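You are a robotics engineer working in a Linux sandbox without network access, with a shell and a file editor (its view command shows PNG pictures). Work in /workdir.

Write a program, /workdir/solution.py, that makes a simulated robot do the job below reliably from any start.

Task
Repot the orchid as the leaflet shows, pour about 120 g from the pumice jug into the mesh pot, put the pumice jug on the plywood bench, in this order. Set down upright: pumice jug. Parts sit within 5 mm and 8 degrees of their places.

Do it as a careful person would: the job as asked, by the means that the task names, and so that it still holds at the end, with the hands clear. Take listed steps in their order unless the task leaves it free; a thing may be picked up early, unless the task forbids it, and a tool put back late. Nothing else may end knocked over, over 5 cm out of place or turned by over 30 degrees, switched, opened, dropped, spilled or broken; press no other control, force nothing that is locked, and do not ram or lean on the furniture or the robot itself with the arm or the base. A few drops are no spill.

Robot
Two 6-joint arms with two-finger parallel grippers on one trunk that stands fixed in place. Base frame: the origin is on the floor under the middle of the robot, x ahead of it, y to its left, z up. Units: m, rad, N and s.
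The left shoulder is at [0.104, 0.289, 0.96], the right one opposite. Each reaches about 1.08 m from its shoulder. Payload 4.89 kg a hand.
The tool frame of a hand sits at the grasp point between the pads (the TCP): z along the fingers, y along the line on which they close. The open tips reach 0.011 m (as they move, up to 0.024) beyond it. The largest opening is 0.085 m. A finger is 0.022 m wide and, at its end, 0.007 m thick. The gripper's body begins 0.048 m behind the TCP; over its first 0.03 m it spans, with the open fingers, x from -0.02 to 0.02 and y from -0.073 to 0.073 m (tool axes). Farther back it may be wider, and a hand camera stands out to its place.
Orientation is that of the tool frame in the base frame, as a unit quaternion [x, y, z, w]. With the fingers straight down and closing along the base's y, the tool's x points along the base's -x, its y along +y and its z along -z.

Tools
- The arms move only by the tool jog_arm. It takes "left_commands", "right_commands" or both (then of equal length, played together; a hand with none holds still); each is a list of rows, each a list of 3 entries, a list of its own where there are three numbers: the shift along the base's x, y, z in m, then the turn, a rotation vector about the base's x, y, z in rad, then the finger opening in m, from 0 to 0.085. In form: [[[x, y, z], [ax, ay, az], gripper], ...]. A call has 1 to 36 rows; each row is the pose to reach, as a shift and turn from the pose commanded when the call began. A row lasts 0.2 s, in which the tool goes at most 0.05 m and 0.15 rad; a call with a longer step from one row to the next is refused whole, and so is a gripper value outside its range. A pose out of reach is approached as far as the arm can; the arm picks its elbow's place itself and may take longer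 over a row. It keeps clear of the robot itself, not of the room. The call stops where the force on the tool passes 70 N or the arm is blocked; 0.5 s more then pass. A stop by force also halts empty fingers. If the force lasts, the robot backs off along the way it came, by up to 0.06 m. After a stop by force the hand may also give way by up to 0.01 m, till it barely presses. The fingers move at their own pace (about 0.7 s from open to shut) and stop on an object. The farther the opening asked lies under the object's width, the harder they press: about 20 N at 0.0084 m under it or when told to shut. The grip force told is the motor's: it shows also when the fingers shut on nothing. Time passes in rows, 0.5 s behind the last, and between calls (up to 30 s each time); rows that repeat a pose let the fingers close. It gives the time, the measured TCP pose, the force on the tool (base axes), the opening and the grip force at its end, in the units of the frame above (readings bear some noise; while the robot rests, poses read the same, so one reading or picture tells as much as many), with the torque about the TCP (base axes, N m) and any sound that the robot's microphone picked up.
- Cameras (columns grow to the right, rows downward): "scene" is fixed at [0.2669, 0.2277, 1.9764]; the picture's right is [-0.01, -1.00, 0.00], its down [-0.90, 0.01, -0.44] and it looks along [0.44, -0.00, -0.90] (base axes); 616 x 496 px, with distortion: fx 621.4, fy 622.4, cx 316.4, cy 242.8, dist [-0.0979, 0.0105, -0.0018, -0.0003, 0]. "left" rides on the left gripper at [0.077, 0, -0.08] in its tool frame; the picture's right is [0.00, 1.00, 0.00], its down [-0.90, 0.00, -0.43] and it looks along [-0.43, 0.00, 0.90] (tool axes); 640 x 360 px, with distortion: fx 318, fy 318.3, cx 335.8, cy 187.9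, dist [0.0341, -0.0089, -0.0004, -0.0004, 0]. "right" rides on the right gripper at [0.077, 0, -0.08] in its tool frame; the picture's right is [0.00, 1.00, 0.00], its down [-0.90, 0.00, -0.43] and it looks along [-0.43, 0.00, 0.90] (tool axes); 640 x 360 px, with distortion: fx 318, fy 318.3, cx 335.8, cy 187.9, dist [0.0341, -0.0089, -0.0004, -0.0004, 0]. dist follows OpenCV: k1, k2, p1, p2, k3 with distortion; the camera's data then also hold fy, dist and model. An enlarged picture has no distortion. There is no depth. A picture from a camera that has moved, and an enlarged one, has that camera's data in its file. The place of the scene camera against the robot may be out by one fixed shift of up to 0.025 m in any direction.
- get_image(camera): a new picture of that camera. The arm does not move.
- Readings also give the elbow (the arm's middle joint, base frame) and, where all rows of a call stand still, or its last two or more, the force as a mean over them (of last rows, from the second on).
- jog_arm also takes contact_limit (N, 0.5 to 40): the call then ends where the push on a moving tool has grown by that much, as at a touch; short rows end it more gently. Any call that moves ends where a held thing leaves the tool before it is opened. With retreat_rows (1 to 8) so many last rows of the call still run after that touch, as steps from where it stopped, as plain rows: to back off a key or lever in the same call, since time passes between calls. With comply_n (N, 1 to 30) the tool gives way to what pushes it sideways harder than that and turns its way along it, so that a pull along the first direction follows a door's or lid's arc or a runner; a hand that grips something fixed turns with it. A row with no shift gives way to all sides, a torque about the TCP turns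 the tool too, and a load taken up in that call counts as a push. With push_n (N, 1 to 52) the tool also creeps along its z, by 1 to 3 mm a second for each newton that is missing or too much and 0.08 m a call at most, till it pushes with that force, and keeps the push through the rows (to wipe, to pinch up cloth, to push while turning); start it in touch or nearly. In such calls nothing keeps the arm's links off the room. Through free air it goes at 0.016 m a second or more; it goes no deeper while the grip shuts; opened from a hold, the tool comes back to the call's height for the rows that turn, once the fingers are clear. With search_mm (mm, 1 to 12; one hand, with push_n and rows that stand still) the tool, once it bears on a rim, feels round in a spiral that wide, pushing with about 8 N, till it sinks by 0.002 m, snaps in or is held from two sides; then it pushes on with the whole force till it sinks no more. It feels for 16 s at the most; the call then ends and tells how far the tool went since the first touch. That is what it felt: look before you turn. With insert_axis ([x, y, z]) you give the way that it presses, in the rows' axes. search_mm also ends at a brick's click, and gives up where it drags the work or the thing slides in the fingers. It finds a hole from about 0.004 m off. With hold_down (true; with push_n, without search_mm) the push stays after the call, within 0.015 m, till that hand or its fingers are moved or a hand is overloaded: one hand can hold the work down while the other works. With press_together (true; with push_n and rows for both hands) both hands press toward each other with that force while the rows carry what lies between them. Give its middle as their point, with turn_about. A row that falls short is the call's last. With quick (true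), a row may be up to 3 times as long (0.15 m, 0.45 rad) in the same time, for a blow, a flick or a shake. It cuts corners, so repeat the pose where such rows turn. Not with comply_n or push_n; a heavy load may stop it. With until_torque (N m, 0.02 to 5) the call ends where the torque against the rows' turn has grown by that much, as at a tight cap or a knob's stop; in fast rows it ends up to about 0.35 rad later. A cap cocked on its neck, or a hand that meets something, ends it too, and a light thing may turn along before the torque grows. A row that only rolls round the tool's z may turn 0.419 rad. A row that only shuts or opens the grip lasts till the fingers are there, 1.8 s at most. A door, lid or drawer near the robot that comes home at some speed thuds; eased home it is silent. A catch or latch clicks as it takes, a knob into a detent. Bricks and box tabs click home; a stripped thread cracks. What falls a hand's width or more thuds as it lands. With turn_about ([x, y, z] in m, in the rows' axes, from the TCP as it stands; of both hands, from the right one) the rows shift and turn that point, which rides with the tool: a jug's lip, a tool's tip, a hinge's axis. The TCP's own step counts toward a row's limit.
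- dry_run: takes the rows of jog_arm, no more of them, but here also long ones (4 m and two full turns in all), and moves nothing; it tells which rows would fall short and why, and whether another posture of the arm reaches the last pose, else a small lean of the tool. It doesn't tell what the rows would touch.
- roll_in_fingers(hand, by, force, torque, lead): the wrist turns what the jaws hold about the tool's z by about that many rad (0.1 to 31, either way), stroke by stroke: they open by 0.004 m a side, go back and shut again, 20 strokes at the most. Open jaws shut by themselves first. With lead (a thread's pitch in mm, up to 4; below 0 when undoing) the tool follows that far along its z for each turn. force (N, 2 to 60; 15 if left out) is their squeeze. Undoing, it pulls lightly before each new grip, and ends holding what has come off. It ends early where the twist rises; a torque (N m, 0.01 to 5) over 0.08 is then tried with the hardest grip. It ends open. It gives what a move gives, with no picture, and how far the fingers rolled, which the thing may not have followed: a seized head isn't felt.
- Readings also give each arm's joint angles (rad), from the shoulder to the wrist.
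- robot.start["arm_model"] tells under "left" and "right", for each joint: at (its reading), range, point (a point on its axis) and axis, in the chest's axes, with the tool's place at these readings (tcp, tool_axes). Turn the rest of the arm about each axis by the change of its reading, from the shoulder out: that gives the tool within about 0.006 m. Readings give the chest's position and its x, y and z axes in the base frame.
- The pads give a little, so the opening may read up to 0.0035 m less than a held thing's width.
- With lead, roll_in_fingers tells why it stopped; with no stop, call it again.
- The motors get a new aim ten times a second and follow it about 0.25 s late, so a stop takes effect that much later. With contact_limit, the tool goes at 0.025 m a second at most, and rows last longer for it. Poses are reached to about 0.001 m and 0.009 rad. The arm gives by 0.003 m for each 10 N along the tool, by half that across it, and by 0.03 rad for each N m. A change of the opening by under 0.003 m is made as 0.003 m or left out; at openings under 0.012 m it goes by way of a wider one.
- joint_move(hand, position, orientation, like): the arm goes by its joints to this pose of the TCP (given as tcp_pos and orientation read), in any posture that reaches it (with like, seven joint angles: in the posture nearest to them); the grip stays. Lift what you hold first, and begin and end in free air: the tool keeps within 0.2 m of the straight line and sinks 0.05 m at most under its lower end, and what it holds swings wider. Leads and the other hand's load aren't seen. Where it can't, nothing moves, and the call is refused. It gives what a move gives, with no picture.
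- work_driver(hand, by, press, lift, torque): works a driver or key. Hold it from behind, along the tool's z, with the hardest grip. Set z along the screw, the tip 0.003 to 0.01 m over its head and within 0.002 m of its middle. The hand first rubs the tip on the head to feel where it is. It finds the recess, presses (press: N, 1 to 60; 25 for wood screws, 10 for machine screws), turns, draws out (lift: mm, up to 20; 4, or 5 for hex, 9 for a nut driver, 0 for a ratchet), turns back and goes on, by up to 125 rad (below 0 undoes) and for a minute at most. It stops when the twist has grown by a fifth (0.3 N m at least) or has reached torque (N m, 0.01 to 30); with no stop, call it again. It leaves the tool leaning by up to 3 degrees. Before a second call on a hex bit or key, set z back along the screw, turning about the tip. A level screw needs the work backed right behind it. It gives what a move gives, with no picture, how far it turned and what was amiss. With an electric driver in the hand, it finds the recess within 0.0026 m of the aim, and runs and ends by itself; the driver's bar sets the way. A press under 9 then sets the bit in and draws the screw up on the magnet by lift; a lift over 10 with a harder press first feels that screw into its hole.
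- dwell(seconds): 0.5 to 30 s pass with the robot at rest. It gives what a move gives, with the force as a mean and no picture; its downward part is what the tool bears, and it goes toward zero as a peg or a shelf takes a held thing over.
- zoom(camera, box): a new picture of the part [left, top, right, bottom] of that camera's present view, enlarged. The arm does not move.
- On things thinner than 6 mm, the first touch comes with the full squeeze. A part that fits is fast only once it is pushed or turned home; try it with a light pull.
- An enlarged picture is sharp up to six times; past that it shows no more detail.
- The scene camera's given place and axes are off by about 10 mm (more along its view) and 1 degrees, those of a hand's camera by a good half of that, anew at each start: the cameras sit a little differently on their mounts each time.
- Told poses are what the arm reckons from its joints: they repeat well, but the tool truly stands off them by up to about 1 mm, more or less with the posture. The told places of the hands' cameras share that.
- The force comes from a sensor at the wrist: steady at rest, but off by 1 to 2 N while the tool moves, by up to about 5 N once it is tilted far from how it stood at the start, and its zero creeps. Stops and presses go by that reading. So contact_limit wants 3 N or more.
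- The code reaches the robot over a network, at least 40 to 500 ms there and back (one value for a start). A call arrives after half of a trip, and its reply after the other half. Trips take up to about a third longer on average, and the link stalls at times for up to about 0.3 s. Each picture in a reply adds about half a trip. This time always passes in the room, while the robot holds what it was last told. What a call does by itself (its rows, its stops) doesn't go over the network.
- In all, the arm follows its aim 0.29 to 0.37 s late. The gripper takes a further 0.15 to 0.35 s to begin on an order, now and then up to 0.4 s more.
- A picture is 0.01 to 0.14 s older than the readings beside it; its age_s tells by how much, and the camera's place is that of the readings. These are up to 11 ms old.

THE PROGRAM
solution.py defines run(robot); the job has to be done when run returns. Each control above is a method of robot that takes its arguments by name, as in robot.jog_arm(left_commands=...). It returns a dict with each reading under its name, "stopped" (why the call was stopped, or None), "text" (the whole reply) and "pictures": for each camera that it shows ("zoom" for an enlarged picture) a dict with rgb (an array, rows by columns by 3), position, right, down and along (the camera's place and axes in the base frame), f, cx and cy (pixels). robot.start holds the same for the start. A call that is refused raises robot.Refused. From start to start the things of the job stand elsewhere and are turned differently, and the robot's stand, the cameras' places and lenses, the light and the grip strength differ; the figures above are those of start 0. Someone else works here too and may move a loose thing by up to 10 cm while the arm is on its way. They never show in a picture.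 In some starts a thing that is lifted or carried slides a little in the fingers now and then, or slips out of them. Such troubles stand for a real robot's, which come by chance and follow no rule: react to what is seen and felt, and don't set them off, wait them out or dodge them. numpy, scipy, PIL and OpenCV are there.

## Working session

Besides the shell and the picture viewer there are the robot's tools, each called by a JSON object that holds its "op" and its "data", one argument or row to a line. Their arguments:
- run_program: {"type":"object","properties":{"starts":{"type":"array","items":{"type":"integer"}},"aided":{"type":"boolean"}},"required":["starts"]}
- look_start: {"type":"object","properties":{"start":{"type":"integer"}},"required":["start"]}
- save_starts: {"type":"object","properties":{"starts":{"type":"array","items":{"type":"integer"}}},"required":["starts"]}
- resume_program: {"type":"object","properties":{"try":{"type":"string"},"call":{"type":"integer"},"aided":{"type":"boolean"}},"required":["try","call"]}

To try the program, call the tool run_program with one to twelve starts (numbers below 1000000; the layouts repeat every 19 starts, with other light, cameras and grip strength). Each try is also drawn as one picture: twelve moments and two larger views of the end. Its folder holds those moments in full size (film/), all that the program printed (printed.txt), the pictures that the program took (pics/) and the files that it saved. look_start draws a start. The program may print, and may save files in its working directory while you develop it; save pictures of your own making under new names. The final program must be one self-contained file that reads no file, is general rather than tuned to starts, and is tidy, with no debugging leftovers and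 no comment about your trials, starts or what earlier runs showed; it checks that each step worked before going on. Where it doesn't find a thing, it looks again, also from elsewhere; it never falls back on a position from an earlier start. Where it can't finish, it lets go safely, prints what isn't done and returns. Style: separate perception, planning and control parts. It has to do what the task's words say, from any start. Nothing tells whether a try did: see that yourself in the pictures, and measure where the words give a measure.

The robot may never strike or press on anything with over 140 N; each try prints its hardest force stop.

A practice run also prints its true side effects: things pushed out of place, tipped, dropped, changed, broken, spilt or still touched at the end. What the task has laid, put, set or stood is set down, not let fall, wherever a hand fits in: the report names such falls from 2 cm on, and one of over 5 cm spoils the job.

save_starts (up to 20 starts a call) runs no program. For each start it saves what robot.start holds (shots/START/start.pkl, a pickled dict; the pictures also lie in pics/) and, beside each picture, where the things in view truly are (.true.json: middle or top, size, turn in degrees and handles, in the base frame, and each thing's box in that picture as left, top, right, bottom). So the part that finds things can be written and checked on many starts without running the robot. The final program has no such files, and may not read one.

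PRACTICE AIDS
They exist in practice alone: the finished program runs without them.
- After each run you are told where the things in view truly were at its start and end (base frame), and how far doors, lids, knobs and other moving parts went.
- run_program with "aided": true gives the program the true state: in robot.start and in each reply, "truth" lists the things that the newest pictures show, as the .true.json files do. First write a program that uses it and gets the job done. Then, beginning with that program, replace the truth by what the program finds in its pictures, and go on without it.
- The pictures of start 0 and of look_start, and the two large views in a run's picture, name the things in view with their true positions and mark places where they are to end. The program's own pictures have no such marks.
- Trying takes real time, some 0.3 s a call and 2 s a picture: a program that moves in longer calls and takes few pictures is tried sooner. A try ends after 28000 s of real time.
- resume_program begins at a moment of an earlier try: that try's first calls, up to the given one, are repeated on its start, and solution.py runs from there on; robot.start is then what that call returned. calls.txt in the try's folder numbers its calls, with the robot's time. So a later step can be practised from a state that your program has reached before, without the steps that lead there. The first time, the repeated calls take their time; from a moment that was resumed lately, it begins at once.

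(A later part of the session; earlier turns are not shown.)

```bash
cd /workdir; cat src/f_job.py
```

```text
# ======================================================================================
# The job
# ======================================================================================

# The right hand keeps out of the way, with its camera looking across the bench.
WATCHING = at([0.6, -0.42, 1.2], 90) @ turn(Y, -40) @ DOWN
# Once it comes near, to measure that camera by the cover pot, and the left hand makes room.
NEAR_THE_COVER = at([-0.1, -0.2, 0.34], 65) @ turn(Y, -20) @ DOWN
STANDING_ASIDE = at([0.7, 0.44, 1.2], -30) @ DOWN
# To look down into the jug, that camera goes here, counted from the jug's foot.
OVER_THE_JUG = at(0.39 * Z, 60) @ DOWN
# Until the bench has been seen, everything under this level and beyond this side counts as solid.
UNSEEN = np.array([0.3, 0.53, 1.02])
# The middle of the space in front of the arm that is searched, at the usual height of a bench.
SEARCHED = np.array([0.75, 0.2, 0.74])
OVERVIEW = [at((x, y, z), yaw) @ turn(Y, pitch) @ DOWN for x, y, z, yaw, pitch in (
    (0.5, 0.2, 1.2, 0, 0), (0.7, 0.2, 1.15, 60, -20), (0.7, -0.05, 1.2, 90, 20),
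    (0.75, 0.35, 1.2, -60, 0), (0.8, 0.45, 1.2, -90, 20), (0.8, 0.15, 1.15, -90, -20))]
# From out here the camera looks down along the leaflet, and sees the room in front of it.
FAR_OUT = [at((0.93, 0.22, 1.11), 150) @ turn(Y, 25) @ DOWN, at((1.03, 0.22, 1.09), 150) @ turn(Y, 45) @ DOWN]
# Views for measuring the camera's mount: what to look at, heading, slant and spin.
CALIBRATION = ((RISER, 70, 35, 0), (RISER, 0, 10, 0), (RISER, -70, 35, 0), (RISER, -20, 30, -110),
               (COVER, 0, 45, 0), (COVER, 0, 20, 70))
# Views for measuring a thing: distance, and the heading and slant of each.
SIDES = {COVER: (0.28, (0, 20)), RISER: (0.26, (0, 12)), MESH: (0.24, (0, 20)),
         CONE: (0.24, (45, 15), (-45, 15)), ORCHID: (0.34, (45, 35), (-30, 35)),
         CANE: (0.28, (45, 40), (-30, 40)), GAUGE: (0.2, (30, 40), (-35, 40)),
         TAG: (0.2, (30, 40), (-35, 40)), JUG: (0.28, (0, 20))}
# How much of the margin round things is given up, in turn, where there is no way otherwise.
GIVES = (0, 0.004, 0.01)
# Places tried in turn where a thing does not go in, along and across the camera's view.
NUDGES = 0.0018 * np.array([(0, 0), (1, 0), (-1, 0), (0, 1), (0, -1), (2, 0), (-2, 0),
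                            (1, 1), (1, -1), (-1, -1), (-1, 1), (3, 0), (-3, 0)])


class Bench:
    """Keeps track of where things are, and takes the hand's camera round to find out."""

    def __init__(self, arm):
        self.arm, self.places = arm, {}
        self.edges, self.clutter = UNSEEN, np.zeros((1, 3))
        self.homes, self.lost = {}, {}      # where things were first taken, and where they left the hand

    def space(self, *without, give=0.0):
        clouds = [apply(pose, part.surface) for part, pose in self.places.items() if part not in without]
        return Space(self.arm.kinematics, self.edges, clouds + [self.clutter], give)

    def seat(self, part):
        host, place = SEATS[part]
        return self.places[host] @ place

    def in_pot(self, part):
        return part != COVER and norm((spot(self.places[part]) - spot(self.places[COVER]))[:2]) < COVER_RIM

    def fallen(self, part):
        return part in FALLEN and tilt_of(self.places[part]) > (20 if self.in_pot(part) else 10)

    def misfit(self, part):
        """How far a part is from its place, as a share of the tolerance.

        Round parts may face any way, and the tag is turned by its slot. A turn of the mesh pot shifts its tubes."""
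        error = inv(self.seat(part)) @ self.places[part]
        twist = 0 if part.period <= 15 or part == TAG else abs(wrap(yaw_of(error), part.period))
        point = part.height / 2 * Z * (part in RODS)
        shift = norm(apply(error, point) - point) + (np.radians(twist) * norm(spot(CANE_TUBE)) if part == MESH else 0)
        return max(shift / SHIFT_ALLOWED, twist / TURN_ALLOWED, tilt_of(error) / TURN_ALLOWED)

    def move(self, part, goal):
        """Notes that a thing has been put down; what sits in it has come along."""
        change = goal @ inv(self.places[part])
        for other, (host, _) in SEATS.items():
            if host == part and self.in_pot(other):
                self.places[other] = change @ self.places[other]
        self.places[part] = goal

    def reach(self, poses):
        """Takes the empty hand to the first of the poses to which there is a way, and opens it."""
        for give, pose in product(GIVES, poses):
            way = self.space(give=give).route(self.arm.aim, pose, max(self.arm.opening, 0.01))
            if way is not None:
                self.arm.travel([*way[::2], pose])
                if self.arm.opening < 0.085:
                    self.arm.grip(0.085)
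                return
        raise Failed("the hand has no way to go")

    def overview(self, poses=OVERVIEW):
        views = []
        for pose in poses:
            self.reach([pose])
            views.append(self.arm.picture())
        return views

    def views(self, points, distance, sides, ignored):
        """Pictures of the points from sides given by heading, slant and spin; some things may be in the way."""
        views, middle = [], (points.min(0) + points.max(0)) / 2
        for side in sides:
            self.reach(viewpoints(self.space(), self.space(*ignored), self.arm.lens, middle, distance, *side,
                                  used=[spot(view.pose) for view in views]))
            views.append(self.arm.picture(points))
        return views

    def close_ups(self, part, distance, sides):
        return self.views(apply(self.places[part], part.surface), distance, sides,
                          (part, COVER, MESH, HOLDER, OLD_POT, RISER, CONE))

    def note(self, part, pose):
        """Keeps a measured pose. The cover pot is round, and the tag's two faces look alike."""
        if part == COVER:
            pose = at(spot(pose))
        if part == TAG and pose[:3, 0] @ self.places.get(TAG, DOWN)[:3, 0] < 0:
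            pose = pose @ turn(Z, 180)
        self.places[part] = pose
        if part == ORCHID and part not in self.homes:
            self.places[OLD_POT] = at([*spot(pose)[:2], self.level()])

    def level(self):
        return self.places[COVER][2, 3] if COVER in self.places else SEARCHED[2]

    def spots(self, part, middle, radius, ruled_out=()):
        """Places to search on the bench, without those that other things take up."""
        places = around(np.r_[middle[:2], self.level()], radius)
        places = places[(places[:, 0] > self.edges[0]) & (places[:, 1] < self.edges[1] + OVERHANG)]
        others = [spot(pose) for other, pose in self.places.items() if other not in (part, HOLDER, OLD_POT)]
        for other in [*others, *ruled_out]:
            places = places[norm((places - other)[:, :2], axis=1) > 0.035]
        return places

    def search(self, part, views, ruled_out=()):
        """Notes the likeliest place at which a thing stands upright; the short rods stand near the cane's hole."""
        near_cane = part in (GAUGE, TAG)
        middle, radius = (spot(self.homes.get(CANE, self.places[CANE])), 0.13) if near_cane else (SEARCHED, 0.45)
        places = self.spots(part, middle, radius, ruled_out) + part.foot * Z
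        self.note(part, find(LOOKS[part], part.period, views, places)[0])

    def survey(self):
        """Finds the bench and everything on it, and measures how the camera sits on the hand."""
        camera, views = self.arm.camera, self.overview()
        balance(camera, views)
        for parts in ((COVER,), (RISER, MESH)):
            for part in parts:
                self.search(part, views)
            self.places = calibrate(camera, list(product(self.places, views)), self.places)
        for part in (ORCHID, JUG, CONE, CANE, TAG):
            self.search(part, views)
        cane, tag = spot(self.places[CANE]), spot(self.places[TAG])
        self.places[GAUGE] = at((cane + tag) / 2)
        self.places[HOLDER] = at((cane + tag) / 2 - GAUGE.foot * Z, bearing(cane - tag) + 90)
        further = self.overview(FAR_OUT)
        self.edges, self.clutter = survey_bench(views, self.level(), self.places)
        sightings = [(part, *self.close_ups(part, 0.26, [side])) for part, *side in CALIBRATION]
        better = calibrate(camera, sightings + list(product((COVER, RISER), views)), self.places)
        shift = at(spot(better[COVER]) - spot(self.places[COVER]))
        self.places = {part: better.get(part, shift @ pose) for part, pose in self.places.items()}
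        self.edges, self.clutter = survey_bench(views + further, self.level(), self.places)

    def measure(self, part, aside=0):
        """Measures a thing from close by; False if it is not about where it was thought to be."""
        if self.fallen(part):
            return self.measure_fallen(part, aside)
        distance, *sides = SIDES[part]
        views = self.close_ups(part, distance, [(heading + aside, slant) for heading, slant in sides])
        guess, edges = self.places[part], bare(LOOKS[part])
        looks, radius = (edges, 0.012) if self.in_pot(part) else (LOOKS[part], 0.024)
        pose, support = find(looks, part.period, views, around(spot(guess), radius))
        if support < looks.enough + 0.1 or self.in_pot(part):
            pose, support = max([(pose, support)] + [fit(edges, views, start, plays(0.005, 0.008, 5, 5))
                                                     for start in (pose, guess)], key=lambda pair: pair[1])
        if support < looks.enough or part in RODS and colour_score(looks, views, pose[None], 0.001)[0] < 0:
            return False
        self.note(part, pose)
        if self.in_pot(part) and part not in (RISER, MESH):
            pose, support = fit(bare(LOOKS[MESH]), views, self.places[MESH], plays(0.002, 0.001, yaw=2))
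            if support > 0.5:
                self.note(MESH, pose)
        return True

    def measure_fallen(self, part, aside):
        """As measure, from three sides; of a lying cane, the end that is easier to take counts as its top."""
        guess = self.places[part]
        middle, heading = apply(guess, part.height / 2 * Z), bearing(-guess[:3, 2]) + aside
        points = apply(guess, part.surface)
        views = self.views(np.vstack([points - 0.02, points + 0.02]), SIDES[part][0] + 0.02,
                           [(heading, 40), (heading + 70, 30), (heading - 70, 30)], [part])
        pose, support = find_fallen(part, views, around(np.r_[middle[:2], self.level()], 0.03))
        if not credible(FALLEN[part][1], views, pose, support):
            return False
        gap = apply(pose, part.surface)[:, 2].min() - self.level()
        pose = at(-gap * Z) @ pose if part in RODS and gap < 0.003 else pose
        if part == CANE and tilt_of(pose) > 60:
            pose = min(pose, end_for_end(part, pose), key=partial(taking_cost, self.space(part), *PICKED_UP[part]))
        self.places[part] = pose @ turn(Z, bearing(pose[2]) if part.period <= 15 else 0)
        return True

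    def look(self, part):
        """Measures a thing, from elsewhere if need be; if it is gone, searches for it upright and fallen."""
        if self.measure(part) or self.measure(part, aside=-40):
            return
        belief, ruled_out = self.places[part], []
        last = np.r_[self.lost.pop(part, spot(belief))[:2], self.level()]
        for radius, heading in ((0.22, 0), (0.4, 35)):
            views = self.overview()
            self.search(part, views, ruled_out)
            if self.measure(part):
                return
            ruled_out.append(spot(self.places[part]))
            if part in FALLEN:
                self.places[part] = belief
                views += self.views(circle(0.4, 0, 8) + last, 0.42,
                                    [(heading + swing, 20) for swing in (0, 70, -70)], self.places)
                self.places[part] = find_fallen(part, views, self.spots(part, last, radius))[0]
                if self.measure(part):
                    return
            self.places[part] = belief
        raise Failed(f"the {part.name} is not to be found")

    def check_cover(self):
        """Looks whether the cover pot has been moved; if not, its place from the survey is the better one."""
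        known = self.places[COVER]
        self.look(COVER)
        if norm(spot(self.places[COVER]) - spot(known)) < 0.004:
            self.places[COVER] = known

    def still_there(self, part):
        guess, looks = self.places[part], FALLEN[part][1] if self.fallen(part) else LOOKS[part]
        pose, support = fit(bare(looks), [self.arm.picture(apply(guess, part.surface))], guess,
                            plays(0.0015, 0.0005, yaw=1.5))
        return support > min(0.45, looks.enough - 0.1) and norm(spot(pose) - spot(guess)) < 0.004


class Hand:
    """Takes things and puts them in their places."""

    def __init__(self, arm, bench):
        self.arm, self.bench = arm, bench
        self.plan = None            # the transfer under way while the hand holds a thing

    def choose(self, thing, offers):
        """A transfer, and the way to it, for the first offer of a handling and goals that can be carried out."""
        for give in GIVES:
            space, whole = self.bench.space(thing, give=give), self.bench.space(give=give)
            for part, goals in offers(space):
                for plan in islice(plan_transfers(space, part, self.bench.places[part], goals), 20):
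                    if space.route(plan.lift[-1], plan.entry[0], part.held[1], part, plan.held) is not None:
                        way = whole.route(self.arm.aim, plan.approach[0], part.opening)
                        if way is not None:
                            return plan, way
        raise Failed(f"there is no way to move the {thing.name}")

    def get_ready(self, part, offers):
        """Takes the open hand up to a thing, and plans anew if that has been moved in the meantime."""
        unmoved = False
        for _ in range(3):
            plan, way = self.choose(part, offers)
            self.arm.opening = plan.part.opening
            self.arm.travel([*way[::2], way[-1]])
            if unmoved or self.bench.still_there(part):
                return plan
            before = spot(self.bench.places[part])
            self.bench.look(part)
            unmoved = norm(spot(self.bench.places[part]) - before) < 0.004
        raise Failed(f"the {part.name} does not stay where it is")

    def take(self, thing, offers):
        """Grips a thing and lifts it; the fingers feel their way in."""
        plan = self.get_ready(thing, offers)
        part = plan.part
        self.bench.homes.setdefault(part, self.bench.places[part])
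        arrived = self.arm.feel(plan.approach)
        if part.flat and norm(spot(self.arm.pose()) - spot(plan.approach[-1])) < 0.003:
            if arrived:
                self.arm.feel([at(-0.004 * Z) @ plan.approach[-1]], 0.001)
            rise = (self.arm.pose()[2, 3] - plan.approach[-1][2, 3]) * Z
            plan = plan.regripped(inv(at(rise) @ plan.lift[0]) @ self.bench.places[part])
        elif not arrived:
            self.arm.follow(plan.approach[:1], 0.01)
            raise Failed(f"the fingers met something on their way to the {part.name}")
        self.plan = plan
        self.arm.grip(part.squeeze)
        if not (self.arm.holds(part) and self.arm.follow(plan.lift, 0.01) and self.arm.holds(part)):
            raise Failed(f"the {part.name} is not in the hand")

    def carry(self, tool):
        """Takes the hand with the held thing to a pose."""
        arm, part, held = self.arm, self.plan.part, self.plan.held
        for give in GIVES:
            way = self.bench.space(part, give=give).route(arm.aim, tool, arm.width() + 0.002, part, held)
            if way is not None:
                break
        else:
            raise Failed(f"there is no way to carry the {part.name}")
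        arm.travel([*way[::2], way[-1]])
        if not arm.holds(part):
            raise Failed(f"the {part.name} is no longer in the hand")

    def check_grip(self):
        """Looks at the held thing, and allows for it if it has slid."""
        arm, part, held = self.arm, self.plan.part, self.plan.held
        if np.isfinite(part.slack):
            seen, support = held_pose(part, arm.picture(apply(arm.pose() @ held, part.surface)), arm.pose(), held)
            if support > 0.5 and norm(spot(seen) - spot(held)) > part.slack:
                self.plan = self.plan.regripped(seen)

    def lower(self):
        """Lowers the held thing until it rests in its place, feeling for the opening if it is blocked."""
        arm, entry = self.arm, self.plan.entry
        seat, path = entry[-1], entry[:-1]
        across = toward(bearing(seat[:3, 1]))
        for nudge in NUDGES * (2 if np.isfinite(self.plan.part.slack) else 1):
            shift = at(nudge @ [np.cross(across, Z), across])
            free = arm.feel(shift @ [*path, at(0.005 * Z) @ seat]) and arm.feel([shift @ at(-0.008 * Z) @ seat], 0.001)
            height = arm.pose()[2, 3] - seat[2, 3]
            if not arm.holds(self.plan.part):
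                break
            if not free and height < self.plan.part.early:
                return
            clear = entry[0] if free else at(0.006 * Z) @ inv(shift) @ arm.pose()
            arm.follow([shift @ clear], 0.01)
            path = [clear, *(pose for pose in entry[:-1] if pose[2, 3] < clear[2, 3] - 0.003)]
        arm.follow(entry[:1], 0.01)
        raise Failed(f"the {self.plan.part.name} does not go into its place")

    def put(self):
        """Carries the held thing to its goal, sets it down and draws back."""
        self.carry(self.plan.entry[0])
        self.check_grip()
        self.lower()
        plan, self.plan = self.plan, None
        shift = at(spot(self.arm.pose()) - spot(plan.entry[-1]))
        self.bench.move(plan.part, plan.goal)
        self.arm.let_go(plan.part.release)
        self.arm.follow(shift @ plan.retreat, 0.01)

    def free(self):
        """After a mishap: puts back what is still held, or sets it down on the spot, and lets go."""
        if self.plan is None:
            return
        arm, plan = self.arm, self.plan
        if arm.holds(plan.part):
            try:
                self.plan = plan.undone()
                return self.put()
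            except Failed:
                pose = arm.aim @ plan.held
                upright = at(spot(pose), yaw_of(pose)) @ inv(plan.held)
                arm.feel([upright, at(-0.3 * Z) @ upright])
        self.plan, self.bench.lost[plan.part] = None, spot(arm.pose() @ plan.held)
        arm.let_go(plan.part.opening)
        arm.feel([at(spot(plan.approach[0]) - spot(plan.approach[-1])) @ arm.aim])

    def offers(self, part, space):
        """Ways to handle a part, each with goals: its seat, or else stops on the way there."""
        bench = self.bench
        pose, seat = bench.places[part], bench.seat(part)
        if bench.fallen(part):
            yield from rescues(space, part, pose, seat, bench.homes.get(part, seat))
            return
        if norm(spot(seat) - spot(pose)) < 0.012:
            part = replace(part, lift=0.004, entry=0.004, slack=np.inf)
        elif bench.in_pot(part):
            part = replace(part, lift=part.entry)
        yield part, [(seat, 0)]
        if np.isfinite(plan_end(space, part, seat, part.entry, part.release)[0]).any():
            yield from product([part], detours(space, part, pose, seat))

    def install(self, part):
        """Moves a part until it is seen to sit in its place; the mesh pot is set right again if it was pushed."""
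        for allowed in (part.aim,) * 3 + (0.9,) * 3:
            if not self.bench.in_pot(MESH):
                self.bench.check_cover()
            self.bench.look(part)
            if self.bench.misfit(part) < allowed:
                break
            self.take(part, partial(self.offers, part))
            self.put()
        else:
            raise Failed(f"the {part.name} does not sit in its place")
        mesh = replace(MESH, aim=0.8) if self.bench.in_pot(ORCHID) else MESH     # planted, it is harder to set
        if SEATS[part][0] == MESH and self.bench.misfit(MESH) > mesh.aim:
            self.install(mesh)


class Pouring:
    """Pours in rounds, and reads in between how far the level in the jug has sunk."""

    def __init__(self, hand, watcher):
        self.hand, self.watcher, self.arm, self.bench = hand, watcher, hand.arm, hand.bench
        self.taken, self.firm = None, False     # the transfer as the jug was taken, and whether that grip holds
        self.levels, self.stirred = [], True    # the levels read, and whether the last one is out of date

    @property
    def held(self):
        return self.hand.plan.held

    def poured(self):
        return GRAMS_A_METRE * (self.levels[0] - self.levels[-1]) if self.levels else 0.0

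    def align_watcher(self):
        """Measures how the other hand's camera sits, from near and far views of things whose places are known."""
        places, sightings = self.bench.places, []
        self.bench.reach([STANDING_ASIDE])
        for pose, parts in ((places[COVER] @ NEAR_THE_COVER, [COVER]), (WATCHING, [COVER, RISER])):
            self.watcher.follow([pose])
            sightings += [(part, self.watcher.picture(apply(places[part], part.surface))) for part in parts]
        calibrate(self.watcher.camera, sightings, places, doubt=0.0005)

    def take_jug(self):
        """Takes the jug by its handle; if that is out of reach, the jug is first moved by its rim."""
        bench, hand = self.bench, self.hand
        bench.look(JUG)
        jug = pouring_jug(bench.space(JUG), bench.places[MESH])
        if taking_cost(bench.space(JUG), jug, bench.places[JUG]) > min(grasp.cost for grasp in jug.grasps) + 1:
            hand.take(JUG, lambda space: [(JUG, jug_stations(space, jug, bench.places[COVER]))])
            hand.put()
            bench.look(JUG)
        hand.take(JUG, lambda space: [(jug, [(bench.places[JUG], 0)])])
        self.taken, self.firm = hand.plan, True

    def watch_jug(self):
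        """Looks at the held jug from the side, allows for any slide, and judges the grip."""
        tool = self.arm.pose()
        seen, support = hanging_pose(self.watcher.picture(apply(tool @ self.held, JUG.surface)), tool, self.held)
        slide = norm(apply(seen, HANDLE_CORNER) - apply(self.taken.held, HANDLE_CORNER))
        if support < 0.25 or slide > 0.025 or not self.arm.holds(self.taken.part):
            raise Failed("the jug is not seen in the hand")
        self.hand.plan, self.firm = levelled(self.bench.space(JUG), self.taken, seen), slide < 0.01

    def move_jug(self, poses, angle=4.8):
        self.arm.travel(np.array(poses) @ inv(self.held), angle)

    def read_level(self):
        """Looks into the jug with the other hand's camera; pumice that has been tipped is first shaken level."""
        shake = shaking(self.bench.space(JUG), self.bench.places[JUG], self.held)
        shown = shake[-1]
        self.hand.carry(shown @ inv(self.held))
        if self.levels:
            self.move_jug(shake, 8)
        self.watch_jug()
        views, jugs = [], []
        try:
            self.watcher.travel([at(spot(shown)) @ OVER_THE_JUG @ inv(self.watcher.lens)])
            for angle in (-8, 8, 0):
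                self.move_jug([swayed(shown, angle)])
                jugs.append(self.arm.pose() @ self.held)
                views.append(self.watcher.picture(apply(shown, circle(0.06, JUG_HEIGHT, 12))))
        finally:
            self.watcher.travel([WATCHING])
        level = pumice_level(views, jugs)
        if level is not None:
            self.levels.append(level)
            self.stirred = False

    def tip(self, tilts):
        """Rocks the jug over the pot once at each tilt, so that the grains trickle; it stops if the grip gives."""
        pot, space = self.bench.places[MESH], self.bench.space(JUG)
        roll = pouring_roll(space, pot, inv(self.taken.held))[1]
        way = [tipped(pot, tilt, roll) for tilt in (45, 55, 65, 78)]
        self.hand.carry(way[0] @ inv(self.held))
        try:
            self.move_jug(way[:3])
            for tilt in tilts:
                self.watch_jug()
                rocking = [tipped(pot, tilt, roll + rock) for rock in ROCKING]
                self.firm &= np.isfinite(space.strain(np.array(rocking) @ inv(self.held)))
                if not self.firm:
                    break
                if not self.stirred:
                    self.stirred = True
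                    self.move_jug([way[3], rocking[0]])
                self.move_jug(rocking, 8.3)
        finally:
            self.move_jug(way[3 if self.stirred else 2::-1])

    def pour(self):
        """Tips the jug and reads its level in turn until enough is out; a grip that has given is renewed."""
        for _ in range(50):
            missing = GRAMS_TO_POUR - self.poured()
            if missing < 5:
                return
            if self.hand.plan is None:
                self.take_jug()
            elif not self.firm:
                self.hand.put()
            elif self.stirred:
                self.read_level()
            else:
                self.tip(pouring_tilts(self.levels[-1], missing))
        raise Failed(f"only about {self.poured():.0f} g came out of the jug")

    def put_jug_down(self):
        if self.hand.plan is not None:
            self.hand.put()
        self.bench.look(JUG)


class Job:
    """The steps of the task, in their order."""

    def __init__(self, robot):
        self.arm, self.watcher = Arm(robot, "left"), Arm(robot, "right")
        self.bench = Bench(self.arm)
        self.hand = Hand(self.arm, self.bench)
        self.pouring = Pouring(self.hand, self.watcher)

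    def get_set(self):
        self.watcher.follow([WATCHING])
        self.arm.follow(OVERVIEW[:1])

    def run(self):
        """Does the steps in order, each again after a mishap, and gives those that are not done."""
        steps = [("raising the hands", self.get_set), ("finding the things", self.bench.survey),
                 ("getting a second view", self.pouring.align_watcher)]
        steps += [(f"placing the {part.name}", partial(self.hand.install, part)) for part in SEATS]
        steps += [("pouring the pumice", self.pouring.pour), ("setting the jug down", self.pouring.put_jug_down)]
        mishaps = 0
        while steps and mishaps < 4:
            name, step = steps[0]
            try:
                step()
                steps, mishaps = steps[1:], 0
            except (Failed, ValueError) as failure:         # the latter: a picture with nothing in it to measure
                print(f"While {name}: {failure}.")
                mishaps += 1
                with suppress(Failed):
                    self.hand.free()
        with suppress(Failed):
            self.bench.reach(OVERVIEW)
        return [name for name, _ in steps]


def run(robot):
    job = Job(robot)
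    undone = job.run()
    print("Not done: " + ", ".join(undone) if undone else f"Done; about {job.pouring.poured():.0f} g were poured.")
```

```bash
cd /workdir; cat src/b_kit.py src/e_control.py
```

```text
# ======================================================================================
# The kit: shapes of its parts, where they belong and how they can be held
# ======================================================================================

COVER_RIM, COVER_HEIGHT = 0.0745, 0.115
MESH_RIM, MESH_HEIGHT = 0.0662, 0.105
JUG_RIM, JUG_HEIGHT = 0.043, 0.125
HANDLE_CORNER = np.array([0.061, 0, 0.096])
SHIFT_ALLOWED, TURN_ALLOWED = 0.005, 8
GRAMS_TO_POUR, GRAMS_A_METRE = 120, 2470       # the latter: pumice in the jug, by its level
CANE_TUBE = at(0.047 * X)
GAUGE_TUBE = at(0.045 * toward(-118))
TAG_SLOT = at(0.048 * toward(118), 118)
LEAF_FAN = ((0.075, -0.029, 0.029), (0.125, -0.030, 0.030), (0.160, -0.045, 0.042),
            (0.185, -0.074, 0.073), (0.235, -0.082, 0.078), (0.252, -0.086, -0.020))


@dataclass(frozen=True)
class Grasp:
    tool: np.ndarray      # the tool in the thing's frame
    back: np.ndarray      # from there to where the open hand is clear of the thing
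    cost: float = 0.0


@dataclass(frozen=True, eq=False)
class Part:
    """A thing and one way to handle it; parts of the same name stand for the same thing."""
    name: str
    surface: np.ndarray
    grasps: tuple = ()
    period: int = 360           # it is the same after a turn by this much
    opening: float = 0.0        # fingers on the way in
    squeeze: float = 0.0        # opening asked for when gripping
    release: float = 0.0        # fingers on the way out
    held: tuple = (0.0, 0.0)    # range of the opening read with the thing in the hand
    lift: float = 0.03          # way up that frees it where it first stands
    entry: float = 0.03         # way down into its place
    early: float = 0.018        # a touch within this height over its place counts as resting there
    leans: tuple = ((0, 0),)    # how far it may lean at the foot and the top of those ways
    foot: float = 0.0           # height of its foot over the bench where it first stands
    slack: float = np.inf       # least slide in the fingers that the hand's camera can tell
    aim: float = 0.9            # share of the tolerance within which it is set, as long as that succeeds
    flat: bool = False          # it lies so flat that the fingers feel for the bench before they shut

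    @property
    def height(self):
        return self.surface[:, 2].max()

    def __eq__(self, other):
        return self.name == other.name

    def __hash__(self):
        return hash(self.name)


def end_for_end(part, pose):
    return pose @ at(part.height * Z) @ turn(X, 180)


def finger_tip(opening):
    """How far the finger tips reach beyond the TCP."""
    return np.sqrt(0.057 ** 2 - (opening / 2 - 0.005) ** 2) - 0.0328


def pinch(tips, yaw, lean, reach=0.024):
    """Tool with its finger tips at a point, closing across yaw and leaning toward it."""
    return at(tips, yaw) @ turn(Y, lean) @ DOWN @ at(-reach * Z)


def corner_pinch(corner, yaw, lean):
    """As pinch, placed by the pads' leading corner, which is the higher one."""
    return pinch(corner, yaw, lean) @ at(-np.sign(lean) * 0.011 * X)


def rim_pinches(radius, height, slope, depth, azimuths):
    """Grasps with a finger on either side of a pot's wall, leaning along the rim.

    The pads must be square to the wall in the middle of where they touch it, or they turn the pot."""
    grasps = []
    for azimuth, side, lean in product(azimuths, (90, -90), (0, 15, -15, 30, -30, 45, -45, 55, -55)):
        wall = turn(Z, azimuth) @ at([radius, 0, height]) @ turn(Y, slope)
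        angle = np.radians(lean)
        tips = (0.008 * abs(np.sin(angle)) - depth) * Z - 0.56 * depth * np.tan(angle) * toward(side)
        grasps.append(Grasp(wall @ pinch(tips, side, lean), wall[:3, 2] * 0.045, abs(lean) / 45))
    return tuple(grasps)


def orchid_surface():
    height, left, right = np.array(LEAF_FAN).T
    rows = [block((np.interp(z, height, left), -0.014, z), (np.interp(z, height, right), 0.02, z),
                  0.004) for z in np.arange(0.075, 0.253, 0.004)]
    return np.vstack(rows + [lathe((0.022, 0.004), (0.027, 0.015), (0.027, 0.075))])


def handle_surface():
    bends = ((0.042, 0, 0.103), (0.066, 0, 0.102), (0.0745, 0, 0.093), (0.0745, 0, 0.04),
             (0.04, 0, 0.025))
    core = np.vstack([line(a, b, 0.003) for a, b in zip(bends, bends[1:])])
    return np.vstack([core + 0.0055 * side for side in (X, -X, Y, -Y, Z, -Z)])


def along_tool(tool, way, cost=0.0):
    return Grasp(tool, -way * tool[:3, 2], cost)


def side_pinches(depth, heights, leans, azimuths=(0,)):
    """Grasps for a thing that lies with one of the azimuths up; the pads reach by depth past its axis."""
    grasps = []
    for azimuth, (rank, height), lean, side in product(azimuths, enumerate(heights), leans, (1, -1)):
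        past = depth + 0.022 * min(0, np.cos(np.radians(lean)))
        tool = turn(Z, azimuth) @ corner_pinch([-past, 0, height], 90 - 90 * side, side * lean)
        grasps.append(Grasp(tool, 0.05 * toward(azimuth), rank / 4 + abs(lean - leans[0]) / 40))
    return tuple(grasps)


def handle_pinch(dip):
    """The finger tips reach to the jug's wall, which then keeps the jug from swinging far between the pads."""
    slope = np.radians(dip)
    ahead = (0.0197 - 0.011 * abs(np.sin(slope))) / np.cos(slope)
    return along_tool(pinch(HANDLE_CORNER, 180, dip - 90, 0.024 - ahead), 0.045)


COVER = Part("cover pot", np.vstack([lathe((0.05, 0.008), (0.07, 0.115), (COVER_RIM, 0.115)),
                                     lathe((COVER_RIM, 0.115), (0.055, 0), step=0.005)]), period=15)
OLD_POT = Part("old pot", lathe((0.03, 0), (0.038, 0.07), (0.044, 0.072)))
HOLDER = Part("holder", block((-0.02, -0.075, 0), (0.02, 0.075, 0.035)))
RISER = Part(
    "riser", lathe((0.043, 0), (0.043, 0.02), (0.047, 0.02), (0.047, 0)),
    tuple(Grasp(pinch([0.025, 0, 0.012], 180, lean), 0.05 * Z, abs(lean - 13) / 3) for lean in (13, 11, 15)),
    period=60, opening=0.016, release=0.013, held=(0.0015, 0.0045), entry=0.12, slack=0.002)
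MESH = Part(
    "mesh pot",
    np.vstack([lathe((0.045, 0), (0.06, 0.105), (MESH_RIM, 0.105), (0.063, 0.098), (0.047, 0))]
              + [lathe((r, 0.105), (r, 0.055), middle=spot(tube))
                 for tube, r in ((CANE_TUBE, 0.0073), (GAUGE_TUBE, 0.01), (TAG_SLOT, 0.01))]),
    rim_pinches(0.0597, MESH_HEIGHT, 9, 0.013, (45, 60, 75, 160, 180, 200, 285, 300, 315)),
    opening=0.024, release=0.016, held=(0.002, 0.007), entry=0.105, slack=0.001, aim=0.55)
CONE = Part(
    "air cone", lathe((0.024, 0), (0.024, 0.004), (0.0115, 0.004), (0.0115, 0.035), (0.004, 0.048)),
    tuple(along_tool(pinch(0.027 * Z, 0, lean, 0.023), 0.06, abs(lean) / 30)
          for lean in (0, 20, -20, 40, -40)),
    period=15, opening=0.032, squeeze=0.012, release=0.027, held=(0.018, 0.026), entry=0.115, slack=0.007)
ORCHID = Part(
    "orchid", orchid_surface(),
    tuple(Grasp(at([0.015, 0, 0.2]) @ turn(Y, lean) @ turn(Z, yaw) @ DOWN, 0.08 * Z, lean / 6)
          for lean in (0, 8, 16) for yaw in (0, 180)),
    opening=0.08, squeeze=0.016, release=0.045, held=(0.022, 0.032), lift=0.105, entry=0.135, early=0.028,
    leans=((0, 0), (0, 5), (0, 9), (2, 11), (4, 13), (6, 15)), foot=0.004, slack=0.02, aim=0.55)
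CANE = Part(
    "cane", lathe((0.0035, 0), (0.0035, 0.2), (0, 0.2)),
    tuple(Grasp(pinch([-0.006 * np.sin(np.radians(lean)), 0, 0.175], 0, lean), 0.045 * Z,
                abs(lean) / 30) for lean in (0, 10, 20, 30, -10, -20, -30)),
    period=15, opening=0.03, release=0.016, held=(0.004, 0.009), lift=0.045, entry=0.06, early=0.028,
    foot=0.006)
GAUGE = Part(
    "gauge", lathe((0.006, 0), (0.006, 0.091), (0, 0.091)),
    tuple(along_tool(corner_pinch([-past * np.sign(lean), 0, 0.076], 0, lean), 0.045,
                     abs(abs(lean) - 25) / 30 + 400 * (0.006 - past))
          for lean in (25, 35, -25, -35) for past in (0.006, 0.004)),
    period=15, opening=0.03, squeeze=0.004, release=0.02, held=(0.009, 0.014), lift=0.045, entry=0.06,
    foot=0.006)
TAG = Part(
    "name tag", block((-0.001, -0.009, 0), (0.001, 0.009, 0.09), 0.002),
    tuple(along_tool(corner_pinch(0.077 * Z - 0.002 * Y, side * 90, side * lean), 0.04,
                     abs(lean - 35) / 30) for side in (1, -1) for lean in (25, 35, 45, 55)),
    opening=0.018, release=0.01, held=(0.0008, 0.0035), lift=0.045, entry=0.05, foot=0.006)
JUG = Part(
    "pumice jug",
    np.vstack([lathe((0.039, 0), (JUG_RIM, 0.125), (0.039, 0.125), (0.037, 0.09), (0, 0.09)),
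               handle_surface()]),
    rim_pinches(0.0405, JUG_HEIGHT, 1, 0.021, range(45, 316, 45)),
    opening=0.025, release=0.02, held=(0.002, 0.009), lift=0.02, entry=0.02)
JUG_BY_HANDLE = Part(
    "pumice jug", JUG.surface, tuple(handle_pinch(dip) for dip in (20, 15, 10, 5, 0, -5, -10, -15)),
    opening=0.04, release=0.04, held=(0.008, 0.013), entry=0.04, early=0.035)

RODS = (CANE, GAUGE, TAG)
# Further ways to handle things that have fallen over.
PICKED_UP = {
    CONE: (replace(CONE, grasps=side_pinches(0.007, (0.025,), (54, 62, 45, 85, 105)), opening=0.04),),
    ORCHID: (replace(ORCHID, grasps=side_pinches(0.016, (0.036,), (70, 60, 80, 95), range(0, 360, 20)),
                     squeeze=0.035, release=0.075, held=(0.039, 0.062), lift=0.11, leans=((0, 0),), slack=np.inf),),
    CANE: (replace(CANE, grasps=side_pinches(0.002, (0.11, 0.14, 0.17), (70, 80, 60, 90, 50, 115)),
                   opening=0.022, flat=True),),
    GAUGE: (replace(GAUGE, grasps=side_pinches(0.0045, (0.066, 0.05), (60, 70, 50, 80, 40, 95, 115)), flat=True),),
    TAG: (replace(TAG, grasps=side_pinches(-0.0005, (0.064, 0.05, 0.08, 0.025), (76, 86, 64, 54, 105)), period=180,
                  opening=0.03, squeeze=0.011, release=0.026, held=(0.014, 0.02), flat=True),
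          replace(TAG, grasps=side_pinches(0.002, (0.07,), (50, 60, 70, 80), (90,)), period=180))}

# The leaflet's steps: each part, what it goes into, and its place in the frame of that.
SEATS = {RISER: (COVER, at(0.008 * Z, 90)),
         MESH: (COVER, at(0.028 * Z)),
         CONE: (MESH, at(0.004 * Z, -62)),
         ORCHID: (MESH, at(0.004 * Z, -90)),
         CANE: (MESH, CANE_TUBE @ at(0.064 * Z)),
         GAUGE: (MESH, GAUGE_TUBE @ at(0.064 * Z)),
         TAG: (MESH, TAG_SLOT @ at(0.074 * Z))}


# ======================================================================================
# Control
# ======================================================================================

class Arm:
    """One arm with its gripper and camera. Rows count from the pose last commanded, so that is kept."""

    def __init__(self, robot, side):
        self.robot, self.side, self.reading = robot, side, robot.start
        self.aim, self.opening = self.pose(), 0.085
        self.kinematics, self.camera = Kinematics(robot.start, side), Camera()
        self.finder = View(robot.start["pictures"][side], self.camera)
        self.lens = inv(self.pose()) @ self.finder.told

    def pose(self):
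        swing = Rotation.from_quat(self.reading[f"{self.side}_orientation"]).as_rotvec()
        return rigid(self.reading[f"{self.side}_tcp_pos"], swing)

    def width(self):
        return self.reading[f"{self.side}_grip_width"]

    def holds(self, part):
        return self.opening == part.squeeze and part.held[0] <= self.width() <= part.held[1]

    def play(self, poses, **options):
        """One row for each pose; False if the arm was stopped or fell short."""
        for first in range(0, len(poses), 36):
            batch = poses[first:first + 36]
            rows = [[(spot(pose) - spot(self.aim)).tolist(), rotvec(self.aim, pose).tolist(),
                     self.opening] for pose in batch]
            try:
                self.reading = self.robot.jog_arm(**{f"{self.side}_commands": rows}, **options)
            except self.robot.Refused as refusal:
                raise Failed(f"a move was refused: {refusal}") from refusal
            self.aim = batch[-1]
            if self.reading["stopped"] or norm(spot(self.pose()) - spot(self.aim)) > 0.006:
                if self.reading["stopped"] or norm(self.reading[f"{self.side}_wrist_force"]) < 8:
                    self.aim = self.pose()      # otherwise the arm has only given way, and its aim stands
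                return False
        return True

    def follow(self, poses, step=0.04, angle=4.8, **options):
        return self.play(resample([self.aim, *poses], step, angle) + [poses[-1]], **options)

    def travel(self, poses, angle=4.8):
        """Follows poses through free air."""
        if not self.follow(poses, angle=angle):
            raise Failed(f"the arm did not get through ({self.reading['stopped'] or 'it fell short'})")

    def feel(self, poses, step=0.005):
        """Follows poses slowly; False if it touched something on the way."""
        return self.follow(poses, step, contact_limit=4)

    def grip(self, opening):
        self.opening = opening
        self.play([self.aim] * 3)

    def let_go(self, opening):
        """Opens the fingers, and eases them back if they are wedged in something."""
        before = self.width()
        self.grip(opening)
        if self.width() < opening - 0.002:
            self.grip((before + self.width()) / 2)

    def picture(self, points=None):
        """A picture from the hand's camera, enlarged to the points if there are any."""
        if points is None:
            picture = self.robot.get_image(camera=self.side)["pictures"][self.side]
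        else:
            self.finder.told = self.pose() @ self.lens
            picture = self.robot.zoom(camera=self.side, box=self.finder.box(points))["pictures"]["zoom"]
        return View(picture, self.camera, finger_corners(self.pose(), self.width()))
```

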